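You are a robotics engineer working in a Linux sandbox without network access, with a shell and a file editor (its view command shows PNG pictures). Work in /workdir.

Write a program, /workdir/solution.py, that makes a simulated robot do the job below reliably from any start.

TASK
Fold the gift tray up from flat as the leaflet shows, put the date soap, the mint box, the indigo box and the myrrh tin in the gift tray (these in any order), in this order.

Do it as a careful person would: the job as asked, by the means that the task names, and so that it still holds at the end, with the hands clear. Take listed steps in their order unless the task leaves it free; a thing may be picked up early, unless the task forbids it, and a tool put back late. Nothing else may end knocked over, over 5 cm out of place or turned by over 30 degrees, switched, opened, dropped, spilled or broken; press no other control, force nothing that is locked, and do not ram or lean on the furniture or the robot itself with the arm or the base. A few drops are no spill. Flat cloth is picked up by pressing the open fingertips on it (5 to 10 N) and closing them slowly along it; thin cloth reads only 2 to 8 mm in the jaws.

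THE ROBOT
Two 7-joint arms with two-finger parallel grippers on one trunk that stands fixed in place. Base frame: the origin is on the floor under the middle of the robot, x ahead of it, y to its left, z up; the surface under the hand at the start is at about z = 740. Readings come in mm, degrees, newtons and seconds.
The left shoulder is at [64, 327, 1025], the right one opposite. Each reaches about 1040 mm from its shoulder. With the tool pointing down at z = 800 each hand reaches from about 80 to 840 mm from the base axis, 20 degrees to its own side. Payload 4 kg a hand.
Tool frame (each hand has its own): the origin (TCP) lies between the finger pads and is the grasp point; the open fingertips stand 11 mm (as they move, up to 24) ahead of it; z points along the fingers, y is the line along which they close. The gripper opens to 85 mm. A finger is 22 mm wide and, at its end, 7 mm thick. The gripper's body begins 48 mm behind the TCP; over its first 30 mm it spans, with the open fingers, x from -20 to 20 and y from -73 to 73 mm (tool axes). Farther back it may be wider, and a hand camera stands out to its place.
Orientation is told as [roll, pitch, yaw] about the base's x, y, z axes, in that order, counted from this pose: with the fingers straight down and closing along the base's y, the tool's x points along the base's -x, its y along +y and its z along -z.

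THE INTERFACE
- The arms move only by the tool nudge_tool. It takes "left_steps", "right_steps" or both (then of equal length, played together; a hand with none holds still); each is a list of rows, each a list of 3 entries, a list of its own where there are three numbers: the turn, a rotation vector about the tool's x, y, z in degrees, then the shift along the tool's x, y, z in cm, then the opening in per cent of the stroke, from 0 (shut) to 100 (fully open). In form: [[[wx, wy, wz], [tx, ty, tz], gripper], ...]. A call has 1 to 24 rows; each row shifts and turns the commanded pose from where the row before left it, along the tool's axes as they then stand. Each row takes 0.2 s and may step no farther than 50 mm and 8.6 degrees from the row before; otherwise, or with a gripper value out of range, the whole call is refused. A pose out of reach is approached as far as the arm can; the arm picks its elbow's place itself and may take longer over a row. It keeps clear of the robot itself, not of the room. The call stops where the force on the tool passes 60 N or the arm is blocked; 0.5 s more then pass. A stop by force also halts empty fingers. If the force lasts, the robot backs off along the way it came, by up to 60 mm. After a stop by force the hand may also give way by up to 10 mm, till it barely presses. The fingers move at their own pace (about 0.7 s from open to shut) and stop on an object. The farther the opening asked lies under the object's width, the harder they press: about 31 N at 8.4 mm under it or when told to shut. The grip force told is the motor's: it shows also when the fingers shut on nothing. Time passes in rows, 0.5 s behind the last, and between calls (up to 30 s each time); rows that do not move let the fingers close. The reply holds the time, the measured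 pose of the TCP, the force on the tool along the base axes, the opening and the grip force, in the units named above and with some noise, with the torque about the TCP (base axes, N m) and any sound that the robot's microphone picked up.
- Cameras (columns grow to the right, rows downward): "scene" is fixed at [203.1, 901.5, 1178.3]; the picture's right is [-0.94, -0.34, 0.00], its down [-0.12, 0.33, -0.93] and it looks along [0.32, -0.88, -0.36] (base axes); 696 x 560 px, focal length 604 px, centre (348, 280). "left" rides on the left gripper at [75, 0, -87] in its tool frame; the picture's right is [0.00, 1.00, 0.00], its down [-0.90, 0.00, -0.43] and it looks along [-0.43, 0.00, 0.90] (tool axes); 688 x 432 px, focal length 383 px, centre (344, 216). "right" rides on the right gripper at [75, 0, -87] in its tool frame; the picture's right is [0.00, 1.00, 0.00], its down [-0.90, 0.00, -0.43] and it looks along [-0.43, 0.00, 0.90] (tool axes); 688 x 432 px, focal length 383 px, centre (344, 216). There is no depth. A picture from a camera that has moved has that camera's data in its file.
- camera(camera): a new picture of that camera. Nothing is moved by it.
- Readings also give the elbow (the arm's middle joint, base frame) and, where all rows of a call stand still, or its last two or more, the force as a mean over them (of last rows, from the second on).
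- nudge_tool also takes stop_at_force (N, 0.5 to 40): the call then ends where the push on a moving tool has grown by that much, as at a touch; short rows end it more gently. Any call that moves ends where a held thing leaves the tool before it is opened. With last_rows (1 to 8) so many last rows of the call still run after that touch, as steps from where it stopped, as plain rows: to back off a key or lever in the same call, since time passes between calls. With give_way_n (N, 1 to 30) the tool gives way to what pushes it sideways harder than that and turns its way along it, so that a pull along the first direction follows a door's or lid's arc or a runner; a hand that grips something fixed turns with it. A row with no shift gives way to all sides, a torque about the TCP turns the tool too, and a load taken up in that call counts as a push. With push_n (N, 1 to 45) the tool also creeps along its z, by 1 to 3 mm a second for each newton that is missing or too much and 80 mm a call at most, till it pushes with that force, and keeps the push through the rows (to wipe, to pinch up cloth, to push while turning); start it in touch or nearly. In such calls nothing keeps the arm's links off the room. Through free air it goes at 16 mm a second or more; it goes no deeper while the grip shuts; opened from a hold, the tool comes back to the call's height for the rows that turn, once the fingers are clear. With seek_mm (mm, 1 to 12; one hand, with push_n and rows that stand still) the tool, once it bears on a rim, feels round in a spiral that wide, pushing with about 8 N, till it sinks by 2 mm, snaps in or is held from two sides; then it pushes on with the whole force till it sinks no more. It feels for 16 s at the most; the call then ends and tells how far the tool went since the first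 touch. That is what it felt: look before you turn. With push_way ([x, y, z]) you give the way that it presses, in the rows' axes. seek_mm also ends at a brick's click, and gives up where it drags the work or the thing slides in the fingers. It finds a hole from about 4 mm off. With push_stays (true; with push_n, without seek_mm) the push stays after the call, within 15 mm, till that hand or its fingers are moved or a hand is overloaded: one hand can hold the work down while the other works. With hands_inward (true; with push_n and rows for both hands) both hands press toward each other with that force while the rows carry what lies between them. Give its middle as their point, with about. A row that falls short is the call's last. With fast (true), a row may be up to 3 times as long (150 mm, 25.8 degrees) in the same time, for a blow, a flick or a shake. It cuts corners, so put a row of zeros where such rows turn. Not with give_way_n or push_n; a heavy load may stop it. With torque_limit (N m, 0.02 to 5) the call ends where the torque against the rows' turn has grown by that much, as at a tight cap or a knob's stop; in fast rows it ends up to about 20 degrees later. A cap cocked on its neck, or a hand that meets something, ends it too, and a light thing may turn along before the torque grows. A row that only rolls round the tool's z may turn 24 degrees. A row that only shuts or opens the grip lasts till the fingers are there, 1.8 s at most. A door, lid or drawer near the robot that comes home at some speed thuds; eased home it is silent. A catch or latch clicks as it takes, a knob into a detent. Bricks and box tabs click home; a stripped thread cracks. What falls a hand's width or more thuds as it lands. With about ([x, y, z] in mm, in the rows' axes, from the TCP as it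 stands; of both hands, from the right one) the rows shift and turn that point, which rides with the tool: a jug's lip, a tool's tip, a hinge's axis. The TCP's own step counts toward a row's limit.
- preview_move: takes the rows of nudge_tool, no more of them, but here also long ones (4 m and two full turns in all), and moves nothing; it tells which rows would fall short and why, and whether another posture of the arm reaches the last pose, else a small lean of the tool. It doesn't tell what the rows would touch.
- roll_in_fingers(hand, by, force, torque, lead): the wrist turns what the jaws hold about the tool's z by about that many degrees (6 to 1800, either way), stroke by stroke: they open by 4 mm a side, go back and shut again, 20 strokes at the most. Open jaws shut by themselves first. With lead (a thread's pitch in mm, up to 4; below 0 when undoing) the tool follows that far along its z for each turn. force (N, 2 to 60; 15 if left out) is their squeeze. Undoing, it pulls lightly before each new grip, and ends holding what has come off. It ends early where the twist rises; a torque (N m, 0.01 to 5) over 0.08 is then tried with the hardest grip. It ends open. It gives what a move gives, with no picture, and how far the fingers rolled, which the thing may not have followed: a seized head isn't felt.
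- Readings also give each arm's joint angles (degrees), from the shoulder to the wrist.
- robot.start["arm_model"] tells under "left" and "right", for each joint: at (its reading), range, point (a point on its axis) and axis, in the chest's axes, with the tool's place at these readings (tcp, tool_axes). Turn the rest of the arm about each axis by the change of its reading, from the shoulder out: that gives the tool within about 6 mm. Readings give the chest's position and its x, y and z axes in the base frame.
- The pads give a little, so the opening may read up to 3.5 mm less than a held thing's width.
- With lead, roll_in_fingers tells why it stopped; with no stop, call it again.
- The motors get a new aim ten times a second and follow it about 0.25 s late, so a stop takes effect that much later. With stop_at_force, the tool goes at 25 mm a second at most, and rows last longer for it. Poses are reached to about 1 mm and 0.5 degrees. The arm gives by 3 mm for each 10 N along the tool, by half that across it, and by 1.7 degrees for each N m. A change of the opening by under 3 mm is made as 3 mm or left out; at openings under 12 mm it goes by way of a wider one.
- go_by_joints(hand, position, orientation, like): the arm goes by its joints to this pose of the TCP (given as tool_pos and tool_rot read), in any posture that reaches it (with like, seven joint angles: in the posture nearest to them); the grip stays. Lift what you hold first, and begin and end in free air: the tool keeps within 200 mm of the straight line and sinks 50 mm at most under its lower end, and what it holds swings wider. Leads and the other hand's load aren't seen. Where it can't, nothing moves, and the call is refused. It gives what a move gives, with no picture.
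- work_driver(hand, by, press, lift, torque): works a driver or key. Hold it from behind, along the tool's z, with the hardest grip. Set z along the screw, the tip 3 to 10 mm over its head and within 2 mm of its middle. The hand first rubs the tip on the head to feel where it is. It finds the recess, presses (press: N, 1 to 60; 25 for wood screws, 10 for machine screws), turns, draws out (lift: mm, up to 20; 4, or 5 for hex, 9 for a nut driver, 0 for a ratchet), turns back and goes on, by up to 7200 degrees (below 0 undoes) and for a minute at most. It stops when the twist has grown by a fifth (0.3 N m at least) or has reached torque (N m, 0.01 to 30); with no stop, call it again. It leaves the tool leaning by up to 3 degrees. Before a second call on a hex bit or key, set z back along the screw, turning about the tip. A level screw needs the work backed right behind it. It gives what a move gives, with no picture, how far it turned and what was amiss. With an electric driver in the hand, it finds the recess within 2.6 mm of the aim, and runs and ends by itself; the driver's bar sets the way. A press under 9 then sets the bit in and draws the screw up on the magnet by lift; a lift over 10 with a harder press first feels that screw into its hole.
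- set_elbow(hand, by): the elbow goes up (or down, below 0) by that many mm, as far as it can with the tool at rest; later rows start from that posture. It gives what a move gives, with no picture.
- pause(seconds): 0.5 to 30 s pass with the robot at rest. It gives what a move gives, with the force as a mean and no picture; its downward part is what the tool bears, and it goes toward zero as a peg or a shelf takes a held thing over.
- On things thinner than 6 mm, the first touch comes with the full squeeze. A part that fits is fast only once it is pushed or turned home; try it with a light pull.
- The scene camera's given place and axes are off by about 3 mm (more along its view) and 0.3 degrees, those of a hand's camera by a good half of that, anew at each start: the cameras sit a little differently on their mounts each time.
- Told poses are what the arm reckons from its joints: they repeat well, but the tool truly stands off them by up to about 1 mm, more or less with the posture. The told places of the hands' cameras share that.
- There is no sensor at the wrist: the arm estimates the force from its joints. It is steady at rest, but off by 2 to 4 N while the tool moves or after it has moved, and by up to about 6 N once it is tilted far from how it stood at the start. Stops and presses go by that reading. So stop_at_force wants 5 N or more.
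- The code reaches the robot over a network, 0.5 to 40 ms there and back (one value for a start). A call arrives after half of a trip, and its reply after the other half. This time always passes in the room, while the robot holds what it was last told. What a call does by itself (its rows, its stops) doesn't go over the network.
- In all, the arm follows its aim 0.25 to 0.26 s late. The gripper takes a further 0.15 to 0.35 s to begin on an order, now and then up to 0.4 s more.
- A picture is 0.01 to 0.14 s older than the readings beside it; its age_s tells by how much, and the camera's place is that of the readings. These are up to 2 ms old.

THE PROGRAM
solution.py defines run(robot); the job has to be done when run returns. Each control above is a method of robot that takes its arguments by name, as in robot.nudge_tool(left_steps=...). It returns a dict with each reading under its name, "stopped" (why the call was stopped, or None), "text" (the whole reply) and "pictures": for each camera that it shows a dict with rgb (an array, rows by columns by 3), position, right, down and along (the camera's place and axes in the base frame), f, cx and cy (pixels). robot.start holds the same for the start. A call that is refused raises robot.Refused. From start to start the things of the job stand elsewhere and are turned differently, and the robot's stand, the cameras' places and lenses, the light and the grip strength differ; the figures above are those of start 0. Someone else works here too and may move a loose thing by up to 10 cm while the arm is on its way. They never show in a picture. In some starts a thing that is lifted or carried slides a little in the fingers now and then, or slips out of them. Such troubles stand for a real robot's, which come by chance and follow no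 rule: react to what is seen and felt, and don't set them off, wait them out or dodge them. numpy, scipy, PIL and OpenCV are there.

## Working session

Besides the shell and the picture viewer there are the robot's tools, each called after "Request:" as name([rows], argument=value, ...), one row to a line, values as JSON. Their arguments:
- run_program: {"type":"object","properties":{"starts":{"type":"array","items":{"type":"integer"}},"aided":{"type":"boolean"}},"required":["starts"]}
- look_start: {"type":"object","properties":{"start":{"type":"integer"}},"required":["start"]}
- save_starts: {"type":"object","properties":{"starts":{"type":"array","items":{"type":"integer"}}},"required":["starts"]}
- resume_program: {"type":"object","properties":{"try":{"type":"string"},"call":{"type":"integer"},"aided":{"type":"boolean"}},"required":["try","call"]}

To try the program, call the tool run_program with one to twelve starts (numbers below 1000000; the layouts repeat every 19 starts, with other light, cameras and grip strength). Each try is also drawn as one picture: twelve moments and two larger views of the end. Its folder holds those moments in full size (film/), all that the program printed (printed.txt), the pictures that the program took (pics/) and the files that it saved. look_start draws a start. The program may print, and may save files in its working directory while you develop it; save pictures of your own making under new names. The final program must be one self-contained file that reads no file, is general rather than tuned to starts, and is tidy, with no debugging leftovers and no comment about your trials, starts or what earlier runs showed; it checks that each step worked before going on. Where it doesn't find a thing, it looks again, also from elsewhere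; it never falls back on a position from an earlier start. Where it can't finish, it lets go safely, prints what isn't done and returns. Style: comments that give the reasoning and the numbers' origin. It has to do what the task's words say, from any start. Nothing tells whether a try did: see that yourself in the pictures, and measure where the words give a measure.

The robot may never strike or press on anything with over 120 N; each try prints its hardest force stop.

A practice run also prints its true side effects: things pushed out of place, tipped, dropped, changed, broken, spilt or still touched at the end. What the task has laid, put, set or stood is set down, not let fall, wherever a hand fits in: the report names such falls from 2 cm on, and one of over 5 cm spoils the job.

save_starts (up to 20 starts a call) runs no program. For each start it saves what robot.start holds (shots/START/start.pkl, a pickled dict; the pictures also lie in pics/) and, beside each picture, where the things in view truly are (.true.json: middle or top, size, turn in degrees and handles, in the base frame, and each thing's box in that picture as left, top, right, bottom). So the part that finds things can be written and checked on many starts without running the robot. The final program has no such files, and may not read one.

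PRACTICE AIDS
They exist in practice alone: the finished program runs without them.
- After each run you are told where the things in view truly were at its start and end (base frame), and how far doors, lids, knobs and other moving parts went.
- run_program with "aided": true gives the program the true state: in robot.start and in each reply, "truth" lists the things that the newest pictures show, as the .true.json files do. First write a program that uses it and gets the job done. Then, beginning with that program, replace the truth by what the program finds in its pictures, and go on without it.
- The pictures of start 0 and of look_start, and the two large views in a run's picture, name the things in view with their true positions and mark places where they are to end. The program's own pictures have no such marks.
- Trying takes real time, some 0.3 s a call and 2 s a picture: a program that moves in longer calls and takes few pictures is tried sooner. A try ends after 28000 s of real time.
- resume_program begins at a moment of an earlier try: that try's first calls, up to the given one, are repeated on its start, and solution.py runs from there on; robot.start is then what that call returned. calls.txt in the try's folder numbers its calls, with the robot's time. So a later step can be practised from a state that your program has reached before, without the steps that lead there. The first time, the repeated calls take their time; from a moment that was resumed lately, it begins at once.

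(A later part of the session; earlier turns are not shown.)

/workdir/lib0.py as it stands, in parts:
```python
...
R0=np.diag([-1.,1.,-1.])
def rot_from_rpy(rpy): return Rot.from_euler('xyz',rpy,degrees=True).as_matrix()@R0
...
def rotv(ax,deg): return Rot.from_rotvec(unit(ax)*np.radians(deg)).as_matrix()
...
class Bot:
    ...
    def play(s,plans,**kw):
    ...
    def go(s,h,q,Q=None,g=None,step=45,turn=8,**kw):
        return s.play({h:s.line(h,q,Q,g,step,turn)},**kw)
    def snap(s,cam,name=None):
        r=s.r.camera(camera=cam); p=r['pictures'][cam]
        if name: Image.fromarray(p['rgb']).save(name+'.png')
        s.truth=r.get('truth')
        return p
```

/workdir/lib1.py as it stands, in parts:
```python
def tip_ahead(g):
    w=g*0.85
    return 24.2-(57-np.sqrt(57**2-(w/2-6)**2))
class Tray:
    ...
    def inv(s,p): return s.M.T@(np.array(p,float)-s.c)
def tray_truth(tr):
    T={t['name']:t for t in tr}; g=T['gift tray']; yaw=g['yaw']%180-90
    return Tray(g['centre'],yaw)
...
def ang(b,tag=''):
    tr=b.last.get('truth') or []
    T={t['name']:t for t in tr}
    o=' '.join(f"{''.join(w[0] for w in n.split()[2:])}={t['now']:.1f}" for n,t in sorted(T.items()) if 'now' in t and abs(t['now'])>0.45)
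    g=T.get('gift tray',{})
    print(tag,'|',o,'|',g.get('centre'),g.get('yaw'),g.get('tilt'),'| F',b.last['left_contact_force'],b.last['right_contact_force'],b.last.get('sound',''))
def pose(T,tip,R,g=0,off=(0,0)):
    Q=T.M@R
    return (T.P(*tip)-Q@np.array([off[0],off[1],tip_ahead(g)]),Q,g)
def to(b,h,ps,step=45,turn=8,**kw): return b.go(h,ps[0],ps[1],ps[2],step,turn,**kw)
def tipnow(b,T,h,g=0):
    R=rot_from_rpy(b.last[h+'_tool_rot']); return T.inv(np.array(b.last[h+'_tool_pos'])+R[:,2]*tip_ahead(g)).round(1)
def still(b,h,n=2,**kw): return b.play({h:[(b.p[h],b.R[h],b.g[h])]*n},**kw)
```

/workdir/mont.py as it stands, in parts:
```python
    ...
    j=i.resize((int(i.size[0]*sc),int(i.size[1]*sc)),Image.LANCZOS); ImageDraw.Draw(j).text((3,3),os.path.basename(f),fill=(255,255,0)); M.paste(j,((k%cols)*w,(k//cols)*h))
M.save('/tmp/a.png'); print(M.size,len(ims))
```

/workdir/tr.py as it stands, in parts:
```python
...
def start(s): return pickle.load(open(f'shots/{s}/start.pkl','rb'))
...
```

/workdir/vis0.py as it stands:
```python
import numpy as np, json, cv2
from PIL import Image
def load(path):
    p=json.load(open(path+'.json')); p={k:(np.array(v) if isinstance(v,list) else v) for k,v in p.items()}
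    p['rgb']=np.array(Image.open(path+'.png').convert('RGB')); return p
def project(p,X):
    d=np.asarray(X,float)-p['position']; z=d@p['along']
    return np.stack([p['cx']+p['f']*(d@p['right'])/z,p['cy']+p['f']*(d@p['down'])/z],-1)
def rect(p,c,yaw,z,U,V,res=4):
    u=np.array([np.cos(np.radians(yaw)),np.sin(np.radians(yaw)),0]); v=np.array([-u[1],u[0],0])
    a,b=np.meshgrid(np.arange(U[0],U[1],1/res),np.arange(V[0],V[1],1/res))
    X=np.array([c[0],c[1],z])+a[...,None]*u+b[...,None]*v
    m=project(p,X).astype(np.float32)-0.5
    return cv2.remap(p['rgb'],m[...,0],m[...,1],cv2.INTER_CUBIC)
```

Request:
run_program(starts=[15], aided=true)

```text
start 15: the program ran to its end; ended at 89 s after 76 calls; force stops 0; side effects: gift tray is still touched; picture: runs/010_start15/film.png
truly, at the start (base frame, mm): gift tray middle [559.0, -31.0, 741.0], turned -92.0 degrees; date soap middle [620.0, 257.0, 757.0], turned -129.0 degrees; gift tray inside top [563.0, -31.0, 742.0], turned -92.0 degrees; mint box middle [424.0, 388.0, 762.0], turned -97.0 degrees; indigo box middle [515.0, -325.0, 755.0], turned 132.0 degrees; myrrh tin middle [651.0, -351.0, 756.0], turned -28.0 degrees; gift tray left inner wall middle [565.0, 157.0, 741.0], turned to 0.0 degrees (shut 90.0, open 0.0); gift tray left wall top middle [564.0, 130.0, 741.0], turned to 0.0 degrees (shut 90.0, open 0.0); gift tray right wall top middle [555.0, -191.0, 741.0], turned to 0.0 degrees (shut 90.0, open 0.0); gift tray right inner wall middle [554.0, -219.0, 741.0], turned to 0.0 degrees (shut 90.0, open 0.0); gift tray right front ear middle [465.0, -161.0, 741.0], turned to 0.0 degrees (shut 90.0, open 0.0); gift tray right outer wall middle [555.0, -163.0, 741.0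], turned to 0.0 degrees (shut 90.0, open 0.0); gift tray left front ear middle [473.0, 105.0, 741.0], turned to 0.0 degrees (shut 90.0, open 0.0); gift tray left outer wall middle [563.0, 101.0, 741.0], turned to 0.0 degrees (shut 90.0, open 0.0); gift tray right back ear middle [646.0, -166.0, 741.0], turned to 0.0 degrees (shut 90.0, open 0.0); gift tray left back ear middle [654.0, 99.0, 741.0], turned to 0.0 degrees (shut 90.0, open 0.0)
truly, at the end (base frame, mm): gift tray middle [568.0, -34.0, 741.0], turned -89.0 degrees; date soap middle [620.0, 257.0, 757.0], turned -129.0 degrees; gift tray inside top [572.0, -34.0, 742.0], turned -89.0 degrees; mint box middle [424.0, 388.0, 762.0], turned -97.0 degrees; myrrh tin middle [651.0, -351.0, 756.0], turned -28.0 degrees; gift tray front wall middle [476.0, -35.0, 741.0], turned to 0.0 degrees (shut 90.0, open 0.0); gift tray right front ear middle [479.0, -168.0, 741.0], turned to 0.0 degrees (shut 90.0, open 0.0); gift tray left outer wall middle [567.0, 98.0, 741.0], turned to 0.0 degrees (shut 90.0, open 0.0); gift tray back wall middle [660.0, -33.0, 741.0], turned to 0.0 degrees (shut 90.0, open 0.0); gift tray left back ear middle [657.0, 100.0, 741.0], turned to 0.0 degrees (shut 90.0, open 0.0); gift tray left wall top middle [566.0, 126.0, 741.0], turned to -0.0 degrees (shut 90.0, open 0.0); gift tray left front ear middle [476.0, 98.0, 741.0], turned to 0.0 degrees (shut 90.0, open 0.0); gift tray left inner wall middle [566.0, 154.0, 741.0], turned to -0.0 degrees (shut 90.0, open 0.0); gift tray right outer wall middle [569.0, -166.0, 741.0], turned to 0.0 degrees (shut 90.0, open 0.0); gift tray right inner wall middle [570.0, -222.0, 741.0], turned to -0.0 degrees (shut 90.0, open 0.0); gift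 tray right back ear middle [660.0, -166.0, 741.0], turned to 0.0 degrees (shut 90.0, open 0.0)
truly, parts that move: gift tray left inner wall turns from 90 (shut) to 0 (open) degrees: 0 at the start, 0 to 0 on the way, -0 at the end; gift tray left wall top turns from 90 (shut) to 0 (open) degrees: 0 at the start, 0 to 0 on the way, -0 at the end; gift tray right wall top turns from 90 (shut) to 0 (open) degrees: 0 at the start, 0 to 0 on the way, -0 at the end; gift tray right inner wall turns from 90 (shut) to 0 (open) degrees: 0 at the start, 0 to 0 on the way, -0 at the end; gift tray right front ear turns from 90 (shut) to 0 (open) degrees: 0 at the start, 0 to 0 on the way, 0 at the end; gift tray right outer wall turns from 90 (shut) to 0 (open) degrees: 0 at the start, 0 to 0 on the way, 0 at the end; gift tray left front ear turns from 90 (shut) to 0 (open) degrees: 0 at the start, 0 to 0 on the way, 0 at the end; gift tray left outer wall turns from 90 (shut) to 0 (open) degrees: 0 at the start, 0 to 0 on the way, 0 at the end
.4, 0.7] 
  flattened |  | [567.0, -33.0, 741.0] -90.0 0 | F [-3.9, 3.0, 32.8] [0.5, 0.9, -0.1] 
  down [-117.4  -55.7    0.1] |  | [567.0, -33.0, 741.0] -90.0 0 | F [-3.4, 3.1, 33.2] [-8.3, -2.9, 14.8] 
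  pre [-117.4  -55.7    0.1] |  | [567.0, -33.0, 741.0] -90.0 0 | F [-3.4, 3.0, 33.2] [-11.8, -3.1, 15.8] 
side 20 12 3 [-110.2  -55.6    7.7] | fw=1.1 | [567.0, -33.0, 741.0] -89.0 0 | F [-2.5, 2.6, 34.0] [0.9, -0.2, 0.4] 
  free | fw=1.1 | [567.0, -33.0, 741.0] -89.0 0 | F [-2.3, 2.6, 33.3] [1.2, 0.4, -0.3] 
  flattened |  | [567.0, -33.0, 741.0] -89.0 0 | F [-2.3, 2.7, 33.8] [0.3, 0.1, -0.4] 
  down [-117.4  -56.     0.2] |  | [567.0, -33.0, 741.0] -89.0 0 | F [-1.7, 2.5, 33.1] [-8.9, -3.7, 14.7] 
  pre [-117.4  -56.     0.1] |  | [567.0, -33.0, 741.0] -89.0 0 | F [-1.6, 2.5, 33.1] [-11.6, -4.9, 16.1] 
side 20 12 1 [-109.4  -56.5    8.8] | fw=1.0 | [568.0, -34.0, 741.0] -89.0 0 | F [-2.4, 3.8, 35.5] [0.5, 0.5, -0.6] 
  free | fw=1.0 | [568.0, -34.0, 741.0] -89.0 0 | F [-2.2, 3.5, 35.1] [1.4, -0.4, -0.4] 
  flattened |  | [568.0, -34.0, 741.0] -89.0 0 | F [-2.2, 3.6, 35.4] [2.2, 0.9, -0.7] 
  pre [-119.4  -55.7    0.8] |  | [568.0, -34.0, 741.0] -89.0 0 | F [-1.8, 3.7, 35.1] [-0.1, 0.3, 1.5] 
pad 0 7 3 [-119.3  -56.2    0.8] |  | [568.0, -34.0, 741.0] -89.0 0 | F [-1.8, 3.4, 34.9] [1.3, -1.4, 2.2] 
  free |  | [568.0, -34.0, 741.0] -89.0 0 | F [-1.7, 3.5, 34.6] [1.6, 0.6, -0.6] 
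  down [-119.7  -55.8    0.3] |  | [568.0, -34.0, 741.0] -89.0 0 | F [-1.7, 3.6, 34.9] [-0.7, 0.1, 1.6] 
  pre [-119.8  -55.8    0.3] |  | [568.0, -34.0, 741.0] -89.0 0 | F [-1.8, 3.6, 34.9] [0.9, -1.2, 1.8] 
pad 20 7 3 [-120.   -55.8    0.3] |  | [568.0, -34.0, 741.0] -89.0 0 | F [-1.7, 3.6, 35.0] [1.1, -1.4, 2.1] 
  free |  | [568.0, -34.0, 741.0] -89.0 0 | F [-1.7, 3.5, 34.9] [1.5, -0.6, -0.9] 
  pre [-121.8  -56.4    0.4] |  | [568.0, -34.0, 741.0] -89.0 0 | F [-1.6, 3.6, 34.8] [-1.0, 0.8, 1.7] 
pad 0 12 3 [-121.8  -56.4    0.4] |  | [568.0, -34.0, 741.0] -89.0 0 | F [-1.5, 3.5, 34.8] [-0.5, 0.8, 2.1] 
  free |  | [568.0, -34.0, 741.0] -89.0 0 | F [-1.5, 3.3, 34.6] [0.9, -0.8, -0.9] 
  down [-120.7  -56.3    0.6] |  | [568.0, -34.0, 741.0] -89.0 0 | F [-1.6, 3.5, 34.7] [0.3, 0.5, 1.6] 
  pre [-120.8  -56.4    0.6] |  | [568.0, -34.0, 741.0] -89.0 0 | F [-1.4, 3.5, 34.7] [0.7, 0.4, 1.8] 
pad 20 12 3 [-120.8  -56.4    0.6] |  | [568.0, -34.0, 741.0] -89.0 0 | F [-1.5, 3.5, 34.8] [0.8, 0.4, 1.8] 
  free |  | [568.0, -34.0, 741.0] -89.0 0 | F [-1.3, 3.4, 34.6] [0.4, -0.6, -0.7]
```

```bash
cd /workdir; head -26 $(ls -d runs/*|tail -1)/printed.txt | cut -c1-200
```

```text
[559. -31. 740.] -2.0
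[15.2 44.2  2.4]
hold |  | [560.0, -31.0, 741.0] -92.0 0 | F [-12.0, 6.2, 34.2] [0.7, 0.6, 0.9] 
[15.9 43.4  1.6]
  pre [-115.2  -55.2    0. ] |  | [562.0, -32.0, 741.0] -91.0 0 | F [-8.5, 4.5, 35.8] [-5.9, -1.0, 4.1] 
side 0 7 3 [-108.5  -54.9   14. ] | fw=0.7 | [562.0, -32.0, 741.0] -91.0 0 | F [-8.4, 4.8, 36.5] [1.1, -0.4, -1.0] 
  free | fw=0.7 | [562.0, -32.0, 741.0] -91.0 0 | F [-8.3, 4.9, 36.3] [1.7, -0.7, 0.6] 
  flattened |  | [563.0, -32.0, 741.0] -91.0 0 | F [-8.4, 5.0, 36.5] [0.9, -0.4, 0.2] 
  down [-117.4  -55.8    0.1] |  | [563.0, -32.0, 741.0] -91.0 0 | F [-7.4, 4.8, 35.7] [-8.8, -2.2, 13.8] 
  pre [-117.3  -55.8    0.1] |  | [563.0, -32.0, 741.0] -91.0 0 | F [-7.3, 4.8, 35.8] [-6.6, -2.8, 13.2] 
side 20 7 3 [-116.6  -56.     6.3] | fw=6.7 | [563.0, -32.0, 741.0] -91.0 0 | F [-7.5, 4.7, 36.1] [-6.6, -0.7, -1.7] 
  free |  | [563.0, -32.0, 741.0] -91.0 0 | F [-7.5, 4.5, 35.8] [1.5, 1.0, -1.3] 
  pre [-113.2  -55.1    0.3] |  | [566.0, -33.0, 741.0] -90.0 0 | F [-5.3, 2.3, 34.2] [-10.1, -1.0, 2.2] 
side 0 12 3 [-104.4  -54.7   14.6] | fw=0.7 | [567.0, -33.0, 741.0] -90.0 0 | F [-3.9, 3.1, 33.2] [0.2, -0.8, 1.0] 
  free | fw=0.7 | [567.0, -33.0, 741.0] -90.0 0 | F [-4.2, 3.3, 33.6] [1.3, 0.4, 0.7] 
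  flattened |  | [567.0, -33.0, 741.0] -90.0 0 | F [-3.9, 3.0, 32.8] [0.5, 0.9, -0.1] 
  down [-117.4  -55.7    0.1] |  | [567.0, -33.0, 741.0] -90.0 0 | F [-3.4, 3.1, 33.2] [-8.3, -2.9, 14.8] 
  pre [-117.4  -55.7    0.1] |  | [567.0, -33.0, 741.0] -90.0 0 | F [-3.4, 3.0, 33.2] [-11.8, -3.1, 15.8] 
side 20 12 3 [-110.2  -55.6    7.7] | fw=1.1 | [567.0, -33.0, 741.0] -89.0 0 | F [-2.5, 2.6, 34.0] [0.9, -0.2, 0.4] 
  free | fw=1.1 | [567.0, -33.0, 741.0] -89.0 0 | F [-2.3, 2.6, 33.3] [1.2, 0.4, -0.3] 
  flattened |  | [567.0, -33.0, 741.0] -89.0 0 | F [-2.3, 2.7, 33.8] [0.3, 0.1, -0.4] 
  down [-117.4  -56.     0.2] |  | [567.0, -33.0, 741.0] -89.0 0 | F [-1.7, 2.5, 33.1] [-8.9, -3.7, 14.7] 
  pre [-117.4  -56.     0.1] |  | [567.0, -33.0, 741.0] -89.0 0 | F [-1.6, 2.5, 33.1] [-11.6, -4.9, 16.1] 
side 20 12 1 [-109.4  -56.5    8.8] | fw=1.0 | [568.0, -34.0, 741.0] -89.0 0 | F [-2.4, 3.8, 35.5] [0.5, 0.5, -0.6] 
  free | fw=1.0 | [568.0, -34.0, 741.0] -89.0 0 | F [-2.2, 3.5, 35.1] [1.4, -0.4, -0.4] 
  flattened |  | [568.0, -34.0, 741.0] -89.0 0 | F [-2.2, 3.6, 35.4] [2.2, 0.9, -0.7] 
```

```bash
cd /workdir; cat > exp.py <<'E'
def run(robot):
    b=Bot(robot); T=tray_truth(robot.start['truth']); print(T.c,T.yaw)
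    RL=R0
    to(b,'right',pose(T,(-135,-100,150),R0))
    to(b,'left',pose(T,(88,15,40),RL,100))
    to(b,'left',pose(T,(88,15,-5),RL,100),step=5,stop_at_force=6); print(tipnow(b,T,'left',100))
    r=still(b,'left',5,push_n=30,push_stays=True,push_way=(b.R['left'].T@[0,0,-1]).tolist()); ang(b,'hold'); print(tipnow(b,T,'left',100))
    b.snap('scene')
    R,g,off=R0,0,(-11,0)
    P=lambda a,z: pose(T,(a,-15,z),R,g,off)
    def tp():
        Q=rot_from_rpy(b.last['right_tool_rot']); return T.inv(np.array(b.last['right_tool_pos'])+Q@[off[0],off[1],tip_ahead(g)]).round(1)
    to(b,'right',P(-121,20)); 
    to(b,'right',P(-121,-5),step=5,stop_at_force=6)
    way=(b.R['right'].T@T.M@[1,0,0]).tolist()
    still(b,'right',8,push_n=7,push_way=way); ang(b,f'  pre {tp()}')
    t0=0
    for th in (2,5,8,12,16,20,25,30,35,40):
        p0=b.p['right'].copy(); ps=[]
        for t in np.radians(np.linspace(t0,th,4)[1:]):
            ps.append((p0+T.M@[183*(np.cos(np.radians(t0))-np.cos(t)),0,183*(np.sin(t)-np.sin(np.radians(t0)))],b.R['right'],g))
        way=(b.R['right'].T@T.M@[np.cos(t),0,-np.sin(t)]).tolist()
        b.play({'right':ps},push_n=7,push_way=way); ang(b,f'{th} {tp()}'); t0=th
        if b.last['right_contact_force'][0]>-2: break
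    b.snap('scene')
    to(b,'right',P(tp()[0]-30,tp()[2]+5)); ang(b,'  free')
    b.snap('scene')
    b.go('left',b.p['left']+[0,0,50],step=5); ang(b,'released')
    b.snap('scene')
E
cat lib0.py lib1.py exp.py > solution.py
```

```text
(no output)
```

Request:
run_program(starts=[15], aided=true)

```text
start 15: the program ran to its end; ended at 22 s after 17 calls; force stops 0; side effects: none; picture: runs/011_start15/film.png
truly, at the start (base frame, mm): gift tray middle [559.0, -31.0, 741.0], turned -92.0 degrees; date soap middle [620.0, 257.0, 757.0], turned -129.0 degrees; gift tray inside top [563.0, -31.0, 742.0], turned -92.0 degrees; mint box middle [424.0, 388.0, 762.0], turned -97.0 degrees; indigo box middle [515.0, -325.0, 755.0], turned 132.0 degrees; myrrh tin middle [651.0, -351.0, 756.0], turned -28.0 degrees; gift tray left inner wall middle [565.0, 157.0, 741.0], turned to 0.0 degrees (shut 90.0, open 0.0); gift tray left wall top middle [564.0, 130.0, 741.0], turned to 0.0 degrees (shut 90.0, open 0.0); gift tray right wall top middle [555.0, -191.0, 741.0], turned to 0.0 degrees (shut 90.0, open 0.0); gift tray right inner wall middle [554.0, -219.0, 741.0], turned to 0.0 degrees (shut 90.0, open 0.0); gift tray right front ear middle [465.0, -161.0, 741.0], turned to 0.0 degrees (shut 90.0, open 0.0); gift tray right outer wall middle [555.0, -163.0, 741.0], turned to 0.0 degrees (shut 90.0, open 0.0); gift tray left front ear middle [473.0, 105.0, 741.0], turned to 0.0 degrees (shut 90.0, open 0.0); gift tray left outer wall middle [563.0, 101.0, 741.0], turned to 0.0 degrees (shut 90.0, open 0.0); gift tray right back ear middle [646.0, -166.0, 741.0], turned to 0.0 degrees (shut 90.0, open 0.0); gift tray left back ear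 middle [654.0, 99.0, 741.0], turned to 0.0 degrees (shut 90.0, open 0.0)
truly, at the end (base frame, mm): gift tray middle [560.0, -31.0, 741.0], turned -92.0 degrees; date soap middle [620.0, 257.0, 757.0], turned -129.0 degrees; gift tray inside top [564.0, -31.0, 742.0], turned -92.0 degrees; mint box middle [424.0, 388.0, 762.0], turned -97.0 degrees; indigo box middle [515.0, -325.0, 755.0], turned 132.0 degrees; myrrh tin middle [651.0, -351.0, 756.0], turned -28.0 degrees; gift tray back wall middle [652.0, -34.0, 741.0], turned to -0.0 degrees (shut 90.0, open 0.0); gift tray front wall middle [467.0, -28.0, 741.0], turned to 0.6 degrees (shut 90.0, open 0.0); gift tray left back ear middle [654.0, 99.0, 741.0], turned to 0.1 degrees (shut 90.0, open 0.0); gift tray right front ear middle [465.0, -161.0, 741.0], turned to 0.0 degrees (shut 90.0, open 0.0); gift tray left outer wall middle [564.0, 101.0, 741.0], turned to 0.0 degrees (shut 90.0, open 0.0); gift tray right back ear middle [646.0, -166.0, 741.0], turned to 0.0 degrees (shut 90.0, open 0.0); gift tray left front ear middle [473.0, 105.0, 741.0], turned to 0.0 degrees (shut 90.0, open 0.0); gift tray left wall top middle [565.0, 129.0, 741.0], turned to -0.0 degrees (shut 90.0, open 0.0); gift tray right outer wall middle [555.0, -163.0, 741.0], turned to 0.0 degrees (shut 90.0, open 0.0); gift tray left inner wall middle [565.0, 157.0, 741.0], turned to -0.0 degrees (shut 90.0, open 0.0)
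truly, parts that move: gift tray left inner wall turns from 90 (shut) to 0 (open) degrees: 0 at the start, 0 to 0 on the way, -0 at the end; gift tray left wall top turns from 90 (shut) to 0 (open) degrees: 0 at the start, 0 to 0 on the way, -0 at the end; gift tray right wall top turns from 90 (shut) to 0 (open) degrees: 0 at the start, 0 to 0 on the way, -0 at the end; gift tray right inner wall turns from 90 (shut) to 0 (open) degrees: 0 at the start, 0 to 0 on the way, 0 at the end; gift tray right front ear turns from 90 (shut) to 0 (open) degrees: 0 at the start, 0 to 0 on the way, 0 at the end; gift tray right outer wall turns from 90 (shut) to 0 (open) degrees: 0 at the start, 0 to 0.1 on the way, 0 at the end; gift tray left front ear turns from 90 (shut) to 0 (open) degrees: 0 at the start, 0 to 0 on the way, 0 at the end; gift tray left outer wall turns from 90 (shut) to 0 (open) degrees: 0 at the start, 0 to 0.1 on the way, 0 at the end
[559. -31. 740.] -2.0
[88.9 14.7  2.5]
hold |  | [560.0, -31.0, 741.0] -92.0 0 | F [-7.9, 7.2, 28.5] [0.4, 0.3, 0.2] 
[89.8 13.6  1.7]
  pre [-114.8  -15.     0.3] |  | [561.0, -32.0, 741.0] -92.0 0 | F [-6.3, 3.8, 28.1] [-6.8, -1.8, 4.4] 
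2 [-114.2  -15.4    4.3] | bw=1.3 | [562.0, -32.0, 743.0] -91.0 1 | F [-5.6, 4.1, 28.8] [-6.5, -1.2, -0.5] 
5 [-113.3  -15.6   14.2] | bw=4.3 | [563.0, -32.0, 746.0] -91.0 4 | F [-4.7, 3.6, 28.7] [-6.9, -0.6, -1.1] 
8 [-111.8  -15.5   24.6] | bw=7.2 fw=1.6 | [563.0, -32.0, 749.0] -91.0 7 | F [-4.9, 3.8, 29.2] [-7.5, -0.8, 0.5] 
12 [-104.5  -14.8   37.7] | fw=0.6 | [562.0, -32.0, 741.0] -91.0 0 | F [-4.6, 3.7, 28.7] [-0.2, 0.6, -0.7] 
  free | fw=0.6 | [562.0, -32.0, 741.0] -91.0 0 | F [-4.8, 3.7, 28.9] [0.2, -0.7, 0.9] 
released | fw=0.6 | [560.0, -31.0, 741.0] -92.0 0 | F [-0.1, -2.9, -0.8] [0.7, -1.0, 0.6]
```

```bash
cd /workdir; cat > exp.py <<'E'
def run(robot):
    b=Bot(robot); T=tray_truth(robot.start['truth']); print(T.c,T.yaw)
    RL=R0
    to(b,'right',pose(T,(-135,-100,150),R0))
    to(b,'left',pose(T,(25,55,40),RL,100))
    to(b,'left',pose(T,(25,55,-5),RL,100),step=5,stop_at_force=6); print(tipnow(b,T,'left',100))
    r=still(b,'left',5,push_n=40,push_stays=True,push_way=(b.R['left'].T@[0,0,-1]).tolist()); ang(b,'hold'); print(tipnow(b,T,'left',100))
    b.snap('scene')
    R,g,off=R0,0,(-11,0)
    P=lambda a,z,th=0: pose(T,(a,-50,z),rotv([0,1,0],th)@R,g,off)
    def tp():
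        Q=rot_from_rpy(b.last['right_tool_rot']); return T.inv(np.array(b.last['right_tool_pos'])+Q@[off[0],off[1],tip_ahead(g)]).round(1)
    to(b,'right',P(-80,20)); to(b,'right',P(-80,-5),step=5,stop_at_force=6)
    still(b,'right',4,push_n=8)
    for k in range(4):
        b.go('right',b.p['right']+[-2.5,0,0],step=1,push_n=8); ang(b,f'drag {tp()}')
    to(b,'right',P(-90,20))
    for lean0,follow,N in ((0,1,14),(10,1,14),(0,0,20)):
        T=tray_truth(b.last['truth'])
        to(b,'right',P(-121,20,lean0)); 
        to(b,'right',P(-121,-5,lean0),step=5,stop_at_force=6)
        way=(b.R['right'].T@T.M@[1,0,0]).tolist()
        still(b,'right',8,push_n=7,push_way=way); ang(b,f'  pre {tp()}')
        a0,_,z0=tp(); a0+=N*0.25
        for th in (0,2,4,6,8,10,12,15,18,22,26,30,35,40):
            t=np.radians(th)
            to(b,'right',P(a0+51*(1-np.cos(t)),z0+51*np.sin(t),lean0+follow*min(th,15)),step=2); ang(b,f'{th} {tp()}')
            if b.last['right_contact_force'][0]>-2: break
        to(b,'right',P(tp()[0]-30,tp()[2]+5)); ang(b,'  free')
        if th==40: break
    b.snap('scene')
E
cat lib0.py lib1.py exp.py > solution.py
```

```text
(no output)
```

Request:
run_program(starts=[15], aided=true)

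```text
start 15: the program ran to its end; ended at 42 s after 35 calls; force stops 0; side effects: gift tray is still touched; picture: runs/012_start15/film.png
truly, at the start (base frame, mm): gift tray middle [559.0, -31.0, 741.0], turned -92.0 degrees; date soap middle [620.0, 257.0, 757.0], turned -129.0 degrees; gift tray inside top [563.0, -31.0, 742.0], turned -92.0 degrees; mint box middle [424.0, 388.0, 762.0], turned -97.0 degrees; indigo box middle [515.0, -325.0, 755.0], turned 132.0 degrees; myrrh tin middle [651.0, -351.0, 756.0], turned -28.0 degrees; gift tray left inner wall middle [565.0, 157.0, 741.0], turned to 0.0 degrees (shut 90.0, open 0.0); gift tray left wall top middle [564.0, 130.0, 741.0], turned to 0.0 degrees (shut 90.0, open 0.0); gift tray right wall top middle [555.0, -191.0, 741.0], turned to 0.0 degrees (shut 90.0, open 0.0); gift tray right inner wall middle [554.0, -219.0, 741.0], turned to 0.0 degrees (shut 90.0, open 0.0); gift tray right front ear middle [465.0, -161.0, 741.0], turned to 0.0 degrees (shut 90.0, open 0.0); gift tray right outer wall middle [555.0, -163.0, 741.0], turned to 0.0 degrees (shut 90.0, open 0.0); gift tray left front ear middle [473.0, 105.0, 741.0], turned to 0.0 degrees (shut 90.0, open 0.0); gift tray left outer wall middle [563.0, 101.0, 741.0], turned to 0.0 degrees (shut 90.0, open 0.0); gift tray right back ear middle [646.0, -166.0, 741.0], turned to 0.0 degrees (shut 90.0, open 0.0); gift tray left back ear middle [654.0, 99.0, 741.0], turned to 0.0 degrees (shut 90.0, open 0.0)
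truly, at the end (base frame, mm): gift tray middle [565.0, -33.0, 741.0], turned -90.0 degrees; date soap middle [620.0, 257.0, 757.0], turned -129.0 degrees; gift tray inside top [569.0, -33.0, 742.0], turned -90.0 degrees; mint box middle [424.0, 388.0, 762.0], turned -97.0 degrees; indigo box middle [515.0, -325.0, 755.0], turned 132.0 degrees; myrrh tin middle [651.0, -351.0, 756.0], turned -28.0 degrees; gift tray front wall middle [473.0, -32.0, 741.0], turned to -0.0 degrees (shut 90.0, open 0.0); gift tray left outer wall middle [566.0, 99.0, 741.0], turned to 0.0 degrees (shut 90.0, open 0.0); gift tray back wall middle [657.0, -34.0, 741.0], turned to 0.0 degrees (shut 90.0, open 0.0); gift tray right front ear middle [474.0, -165.0, 741.0], turned to 0.0 degrees (shut 90.0, open 0.0); gift tray left back ear middle [657.0, 99.0, 741.0], turned to 0.0 degrees (shut 90.0, open 0.0); gift tray left wall top middle [567.0, 127.0, 741.0], turned to -0.0 degrees (shut 90.0, open 0.0); gift tray left inner wall middle [567.0, 155.0, 741.0], turned to -0.0 degrees (shut 90.0, open 0.0); gift tray left front ear middle [476.0, 100.0, 741.0], turned to 0.0 degrees (shut 90.0, open 0.0); gift tray right outer wall middle [564.0, -165.0, 741.0], turned to 0.0 degrees (shut 90.0, open 0.0); gift tray right wall top middle [564.0, -193.0, 741.0], turned to -0.0 degrees (shut 90.0, open 0.0)
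truly, parts that move: gift tray left inner wall turns from 90 (shut) to 0 (open) degrees: 0 at the start, 0 to 0 on the way, -0 at the end; gift tray left wall top turns from 90 (shut) to 0 (open) degrees: 0 at the start, 0 to 0 on the way, -0 at the end; gift tray right wall top turns from 90 (shut) to 0 (open) degrees: 0 at the start, 0 to 0 on the way, -0 at the end; gift tray right inner wall turns from 90 (shut) to 0 (open) degrees: 0 at the start, 0 to 0 on the way, 0 at the end; gift tray right front ear turns from 90 (shut) to 0 (open) degrees: 0 at the start, 0 to 0 on the way, 0 at the end; gift tray right outer wall turns from 90 (shut) to 0 (open) degrees: 0 at the start, 0 to 0 on the way, 0 at the end; gift tray left front ear turns from 90 (shut) to 0 (open) degrees: 0 at the start, 0 to 0 on the way, 0 at the end; gift tray left outer wall turns from 90 (shut) to 0 (open) degrees: 0 at the start, 0 to 0 on the way, 0 at the end
[559. -31. 740.] -2.0
[25.1 54.8  2.4]
hold |  | [559.0, -31.0, 741.0] -92.0 0 | F [-12.8, 8.8, 39.9] [-0.4, 0.6, 0.7] 
[25.4 54.1  1.6]
drag [-81.4 -48.9   1.9] |  | [560.0, -31.0, 741.0] -92.0 0 | F [-12.5, 8.4, 39.6] [2.2, -0.5, 8.3] 
drag [-82.8 -49.    2. ] |  | [560.0, -31.0, 741.0] -92.0 0 | F [-12.5, 8.4, 39.8] [3.6, -0.6, 7.1] 
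drag [-84.2 -48.9   2. ] |  | [560.0, -31.0, 741.0] -92.0 0 | F [-13.0, 8.8, 40.0] [5.2, -0.7, 8.8] 
drag [-86.7 -48.9   2.2] |  | [560.0, -31.0, 741.0] -92.0 0 | F [-12.8, 8.6, 40.0] [5.7, -0.2, 7.8] 
  pre [-114.8  -51.1    0.3] |  | [562.0, -32.0, 741.0] -91.0 0 | F [-8.4, 6.4, 37.8] [-6.2, -1.6, 4.6] 
0 [-113.7  -50.5   -0. ] |  | [563.0, -32.0, 741.0] -91.0 0 | F [-8.6, 5.1, 40.7] [-9.1, -2.7, 4.5] 
2 [-112.7  -50.6    0. ] |  | [564.0, -33.0, 741.0] -91.0 0 | F [-7.9, 4.2, 40.4] [-6.2, -1.4, 1.9] 
4 [-112.7  -50.1    2.4] | fw=2.3 | [564.0, -33.0, 741.0] -91.0 0 | F [-7.6, 4.2, 40.0] [-6.8, -0.4, -0.1] 
6 [-112.4  -50.     3.9] | fw=3.9 | [564.0, -33.0, 741.0] -91.0 0 | F [-7.6, 4.2, 40.3] [-5.8, 1.0, -1.5] 
8 [-107.6  -48.8    7.2] | fw=1.0 | [564.0, -33.0, 741.0] -91.0 0 | F [-7.6, 4.1, 40.2] [0.6, -0.1, 0.3] 
  free | fw=1.0 | [564.0, -33.0, 741.0] -91.0 0 | F [-7.3, 3.8, 39.7] [1.1, -1.1, 0.3] 
  pre [-117.1  -49.4   -0. ] |  | [564.0, -33.0, 741.0] -91.0 0 | F [-6.9, 3.7, 39.9] [-6.9, 1.7, 5.9] 
0 [-116.4  -49.9    0. ] |  | [565.0, -33.0, 741.0] -91.0 0 | F [-4.9, 2.4, 38.5] [-10.9, -0.2, 6.3] 
2 [-115.8  -50.3    0.9] |  | [565.0, -33.0, 741.0] -90.0 0 | F [-5.1, 2.8, 39.1] [-8.8, 0.5, 2.4] 
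4 [-109.2  -49.9    3.8] |  | [565.0, -33.0, 741.0] -90.0 0 | F [-5.3, 2.8, 39.3] [0.7, 0.4, 0.1] 
  free |  | [565.0, -33.0, 741.0] -90.0 0 | F [-4.8, 2.3, 38.8] [1.1, 0.1, 0.9] 
  pre [-98.3 -49.9   2.2] |  | [565.0, -33.0, 741.0] -90.0 0 | F [-4.9, 2.5, 39.2] [-1.0, -0.1, 2.7] 
0 [-93.4 -49.8   2.4] |  | [565.0, -33.0, 741.0] -90.0 0 | F [-4.8, 2.6, 39.3] [-1.2, -0.5, 1.9] 
  free |  | [565.0, -33.0, 741.0] -90.0 0 | F [-4.8, 2.3, 38.9] [0.4, 0.5, 0.1]
```

```bash
cd /workdir; head -16 $(ls -d runs/*|tail -1)/printed.txt | cut -c1-200
```

```text
[559. -31. 740.] -2.0
[25.1 54.8  2.4]
hold |  | [559.0, -31.0, 741.0] -92.0 0 | F [-12.8, 8.8, 39.9] [-0.4, 0.6, 0.7] 
[25.4 54.1  1.6]
drag [-81.4 -48.9   1.9] |  | [560.0, -31.0, 741.0] -92.0 0 | F [-12.5, 8.4, 39.6] [2.2, -0.5, 8.3] 
drag [-82.8 -49.    2. ] |  | [560.0, -31.0, 741.0] -92.0 0 | F [-12.5, 8.4, 39.8] [3.6, -0.6, 7.1] 
drag [-84.2 -48.9   2. ] |  | [560.0, -31.0, 741.0] -92.0 0 | F [-13.0, 8.8, 40.0] [5.2, -0.7, 8.8] 
drag [-86.7 -48.9   2.2] |  | [560.0, -31.0, 741.0] -92.0 0 | F [-12.8, 8.6, 40.0] [5.7, -0.2, 7.8] 
  pre [-114.8  -51.1    0.3] |  | [562.0, -32.0, 741.0] -91.0 0 | F [-8.4, 6.4, 37.8] [-6.2, -1.6, 4.6] 
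0 [-113.7  -50.5   -0. ] |  | [563.0, -32.0, 741.0] -91.0 0 | F [-8.6, 5.1, 40.7] [-9.1, -2.7, 4.5] 
2 [-112.7  -50.6    0. ] |  | [564.0, -33.0, 741.0] -91.0 0 | F [-7.9, 4.2, 40.4] [-6.2, -1.4, 1.9] 
4 [-112.7  -50.1    2.4] | fw=2.3 | [564.0, -33.0, 741.0] -91.0 0 | F [-7.6, 4.2, 40.0] [-6.8, -0.4, -0.1] 
6 [-112.4  -50.     3.9] | fw=3.9 | [564.0, -33.0, 741.0] -91.0 0 | F [-7.6, 4.2, 40.3] [-5.8, 1.0, -1.5] 
8 [-107.6  -48.8    7.2] | fw=1.0 | [564.0, -33.0, 741.0] -91.0 0 | F [-7.6, 4.1, 40.2] [0.6, -0.1, 0.3] 
  free | fw=1.0 | [564.0, -33.0, 741.0] -91.0 0 | F [-7.3, 3.8, 39.7] [1.1, -1.1, 0.3] 
  pre [-117.1  -49.4   -0. ] |  | [564.0, -33.0, 741.0] -91.0 0 | F [-6.9, 3.7, 39.9] [-6.9, 1.7, 5.9] 
```

```bash
cd /workdir; cat > exp.py <<'E'
def run(robot):
    b=Bot(robot); T=tray_truth(robot.start['truth']); print(T.c,T.yaw)
    RL=R0
    to(b,'right',pose(T,(-135,-150,150),R0))
    to(b,'left',pose(T,(0,30,40),RL,100))
    to(b,'left',pose(T,(0,30,-5),RL,100),step=5,stop_at_force=6); print(tipnow(b,T,'left',100))
    r=still(b,'left',5,push_n=25,push_stays=True,push_way=(b.R['left'].T@[0,0,-1]).tolist()); ang(b,'hold'); print(tipnow(b,T,'left',100))
    b.snap('scene')
    g=40; off=(0,-17)
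    for name,a,e,L,N,n in (('ear',-86,163.5,60,5,6),('ear',86,163.5,60,5,3),('end',0,211,51,5,5)):
        T=tray_truth(b.last['truth'])
        R=rotv([1,0,0],4)@R0
        P=lambda bb,z: pose(T,(a,bb,z),R,g,off)
        def tp():
            Q=rot_from_rpy(b.last['right_tool_rot']); return T.inv(np.array(b.last['right_tool_pos'])+Q@[off[0],off[1],tip_ahead(g)]).round(1)
        to(b,'right',P(-e-4,90));to(b,'right',P(-e-4,20)); 
        to(b,'right',P(-e-4,-5),step=5,stop_at_force=6); b.snap('right')
        way=(b.R['right'].T@T.M@[0,1,0]).tolist()
        still(b,'right',8,push_n=N,push_way=way); ang(b,f'{name}  pre {tp()}')
        t0=0
        for th in (15,30,45):
            p0=b.p['right'].copy(); ps=[]
            for t in np.radians(np.linspace(t0,th,n+1)[1:]):
                ps.append((p0+T.M@[0,L*(np.cos(np.radians(t0))-np.cos(t)),L*(np.sin(t)-np.sin(np.radians(t0)))],b.R['right'],g))
            b.play({'right':ps},push_n=N,push_way=way); ang(b,f'{th} {tp()}'); t0=th
            if b.last['right_contact_force'][1]>-1.5: break
        b.snap('right')
        to(b,'right',P(tp()[1]-15,tp()[2]+5)); ang(b,'  free'); to(b,'right',P(tp()[1],90))
    b.snap('scene')
E
cat lib0.py lib1.py exp.py > solution.py
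```

```text
(no output)
```

Request:
run_program(starts=[15], aided=true)

```text
start 15: the program ran to its end; ended at 39 s after 33 calls; force stops 0; side effects: gift tray is still touched; picture: runs/013_start15/film.png
truly, at the start (base frame, mm): gift tray middle [559.0, -31.0, 741.0], turned -92.0 degrees; date soap middle [620.0, 257.0, 757.0], turned -129.0 degrees; gift tray inside top [563.0, -31.0, 742.0], turned -92.0 degrees; mint box middle [424.0, 388.0, 762.0], turned -97.0 degrees; indigo box middle [515.0, -325.0, 755.0], turned 132.0 degrees; myrrh tin middle [651.0, -351.0, 756.0], turned -28.0 degrees; gift tray left inner wall middle [565.0, 157.0, 741.0], turned to 0.0 degrees (shut 90.0, open 0.0); gift tray left wall top middle [564.0, 130.0, 741.0], turned to 0.0 degrees (shut 90.0, open 0.0); gift tray right wall top middle [555.0, -191.0, 741.0], turned to 0.0 degrees (shut 90.0, open 0.0); gift tray right inner wall middle [554.0, -219.0, 741.0], turned to 0.0 degrees (shut 90.0, open 0.0); gift tray right front ear middle [465.0, -161.0, 741.0], turned to 0.0 degrees (shut 90.0, open 0.0); gift tray right outer wall middle [555.0, -163.0, 741.0], turned to 0.0 degrees (shut 90.0, open 0.0); gift tray left front ear middle [473.0, 105.0, 741.0], turned to 0.0 degrees (shut 90.0, open 0.0); gift tray left outer wall middle [563.0, 101.0, 741.0], turned to 0.0 degrees (shut 90.0, open 0.0); gift tray right back ear middle [646.0, -166.0, 741.0], turned to 0.0 degrees (shut 90.0, open 0.0); gift tray left back ear middle [654.0, 99.0, 741.0], turned to 0.0 degrees (shut 90.0, open 0.0)
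truly, at the end (base frame, mm): gift tray middle [560.0, -31.0, 741.0], turned -92.0 degrees; date soap middle [620.0, 257.0, 757.0], turned -129.0 degrees; gift tray inside top [564.0, -31.0, 742.0], turned -92.0 degrees; mint box middle [424.0, 388.0, 762.0], turned -97.0 degrees; indigo box middle [515.0, -325.0, 755.0], turned 132.0 degrees; myrrh tin middle [651.0, -351.0, 756.0], turned -28.0 degrees; gift tray back wall middle [652.0, -34.0, 741.0], turned to 0.0 degrees (shut 90.0, open 0.0); gift tray front wall middle [468.0, -28.0, 741.0], turned to 0.0 degrees (shut 90.0, open 0.0); gift tray left outer wall middle [564.0, 101.0, 741.0], turned to 0.0 degrees (shut 90.0, open 0.0); gift tray right inner wall middle [554.0, -219.0, 741.0], turned to 0.0 degrees (shut 90.0, open 0.0); gift tray right wall top middle [555.0, -191.0, 741.0], turned to -0.0 degrees (shut 90.0, open 0.0); gift tray left wall top middle [565.0, 129.0, 741.0], turned to -0.0 degrees (shut 90.0, open 0.0); gift tray right outer wall middle [556.0, -163.0, 741.0], turned to 0.0 degrees (shut 90.0, open 0.0); gift tray left back ear middle [654.0, 99.0, 741.0], turned to 0.0 degrees (shut 90.0, open 0.0); gift tray left front ear middle [473.0, 104.0, 741.0], turned to 0.0 degrees (shut 90.0, open 0.0); gift tray right front ear middle [465.0, -161.0, 741.0], turned to -0.0 degrees (shut 90.0, open 0.0)
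truly, parts that move: gift tray left inner wall turns from 90 (shut) to 0 (open) degrees: 0 at the start, 0 to 0 on the way, -0 at the end; gift tray left wall top turns from 90 (shut) to 0 (open) degrees: 0 at the start, 0 to 0 on the way, -0 at the end; gift tray right wall top turns from 90 (shut) to 0 (open) degrees: 0 at the start, 0 to 0 on the way, -0 at the end; gift tray right inner wall turns from 90 (shut) to 0 (open) degrees: 0 at the start, 0 to 0 on the way, 0 at the end; gift tray right front ear turns from 90 (shut) to 0 (open) degrees: 0 at the start, 0 to 0 on the way, -0 at the end; gift tray right outer wall turns from 90 (shut) to 0 (open) degrees: 0 at the start, 0 to 0 on the way, 0 at the end; gift tray left front ear turns from 90 (shut) to 0 (open) degrees: 0 at the start, 0 to 0 on the way, 0 at the end; gift tray left outer wall turns from 90 (shut) to 0 (open) degrees: 0 at the start, 0 to 0 on the way, 0 at the end
[559. -31. 740.] -2.0
[ 0.8 30.3  2.2]
hold |  | [560.0, -31.0, 741.0] -92.0 0 | F [-8.3, 4.9, 24.8] [0.0, 0.1, 0.3] 
[ 1.  29.4  1.7]
ear  pre [ -85.1 -159.9    2.1] |  | [560.0, -31.0, 741.0] -92.0 0 | F [-7.7, 4.7, 24.8] [0.4, -2.8, 3.1] 
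15 [ -86.  -148.4   16. ] |  | [560.0, -31.0, 741.0] -92.0 0 | F [-7.8, 4.5, 24.9] [-0.5, -0.7, -0.9] 
  free |  | [560.0, -31.0, 741.0] -92.0 0 | F [-7.5, 4.3, 24.9] [1.5, 0.9, 0.5] 
ear  pre [  86.4 -160.7    2.1] |  | [560.0, -31.0, 741.0] -92.0 0 | F [-7.3, 4.2, 24.6] [0.8, -3.7, 3.2] 
15 [  86.7 -155.9   16.5] |  | [560.0, -31.0, 741.0] -92.0 0 | F [-7.4, 4.2, 24.6] [-0.5, 0.5, 0.0] 
  free |  | [560.0, -31.0, 741.0] -92.0 0 | F [-7.5, 4.0, 24.5] [0.4, -0.1, 0.4] 
end  pre [   0.7 -209.4    2.1] |  | [560.0, -31.0, 741.0] -92.0 0 | F [-7.3, 3.8, 24.7] [0.3, -3.2, 3.1] 
15 [   0.6 -200.8   13.9] |  | [560.0, -31.0, 741.0] -92.0 0 | F [-7.3, 3.8, 24.9] [0.7, -0.5, -0.4] 
  free |  | [560.0, -31.0, 741.0] -92.0 0 | F [-7.5, 4.2, 25.1] [-0.1, 0.7, 0.6]
```

```bash
cd /workdir; cat > /tmp/top.py <<'E'
import sys; sys.path.insert(0,'/workdir')
from vis0 import *; from tr import *
tiles=[]
for s in range(19):
    d=start(s); acc=np.zeros((375,250,3)); w=np.zeros((375,250,1))
    for c,wt in (('scene',0.02),('left',1),('right',1)):
        p=d['pictures'][c]
        x,y=np.meshgrid(np.arange(0,1000,4.),np.arange(-750,750,4.))
        X=np.stack([x,-y,np.full_like(x,740)],-1); m=project(p,X).astype(np.float32)
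        im=cv2.remap(p['rgb'],m[...,0],m[...,1],cv2.INTER_LINEAR); h,ww=p['rgb'].shape[:2]
        ok=(m[...,0]>0)&(m[...,0]<ww-1)&(m[...,1]>0)&(m[...,1]<(h-1 if c=='scene' else 265))&((X-p['position'])@p['along']>0)
        acc+=im*ok[...,None]*wt; w+=ok[...,None]*wt
    t=np.ascontiguousarray((acc/np.maximum(w,1e-6)).astype(np.uint8))
    for x in (200,300,400): t[::6,x//4]=(0,255,255)
    t[187,::6]=(0,255,255); cv2.putText(t,str(s),(5,20),0,.7,(255,255,0),2); tiles.append(t)
tiles+= [tiles[0]*0]*2
Image.fromarray(np.vstack([np.hstack(tiles[i*7:i*7+7]) for i in range(3)])).save('/tmp/a.png')
E
python3 /tmp/top.py
```

```text
(no output)
```

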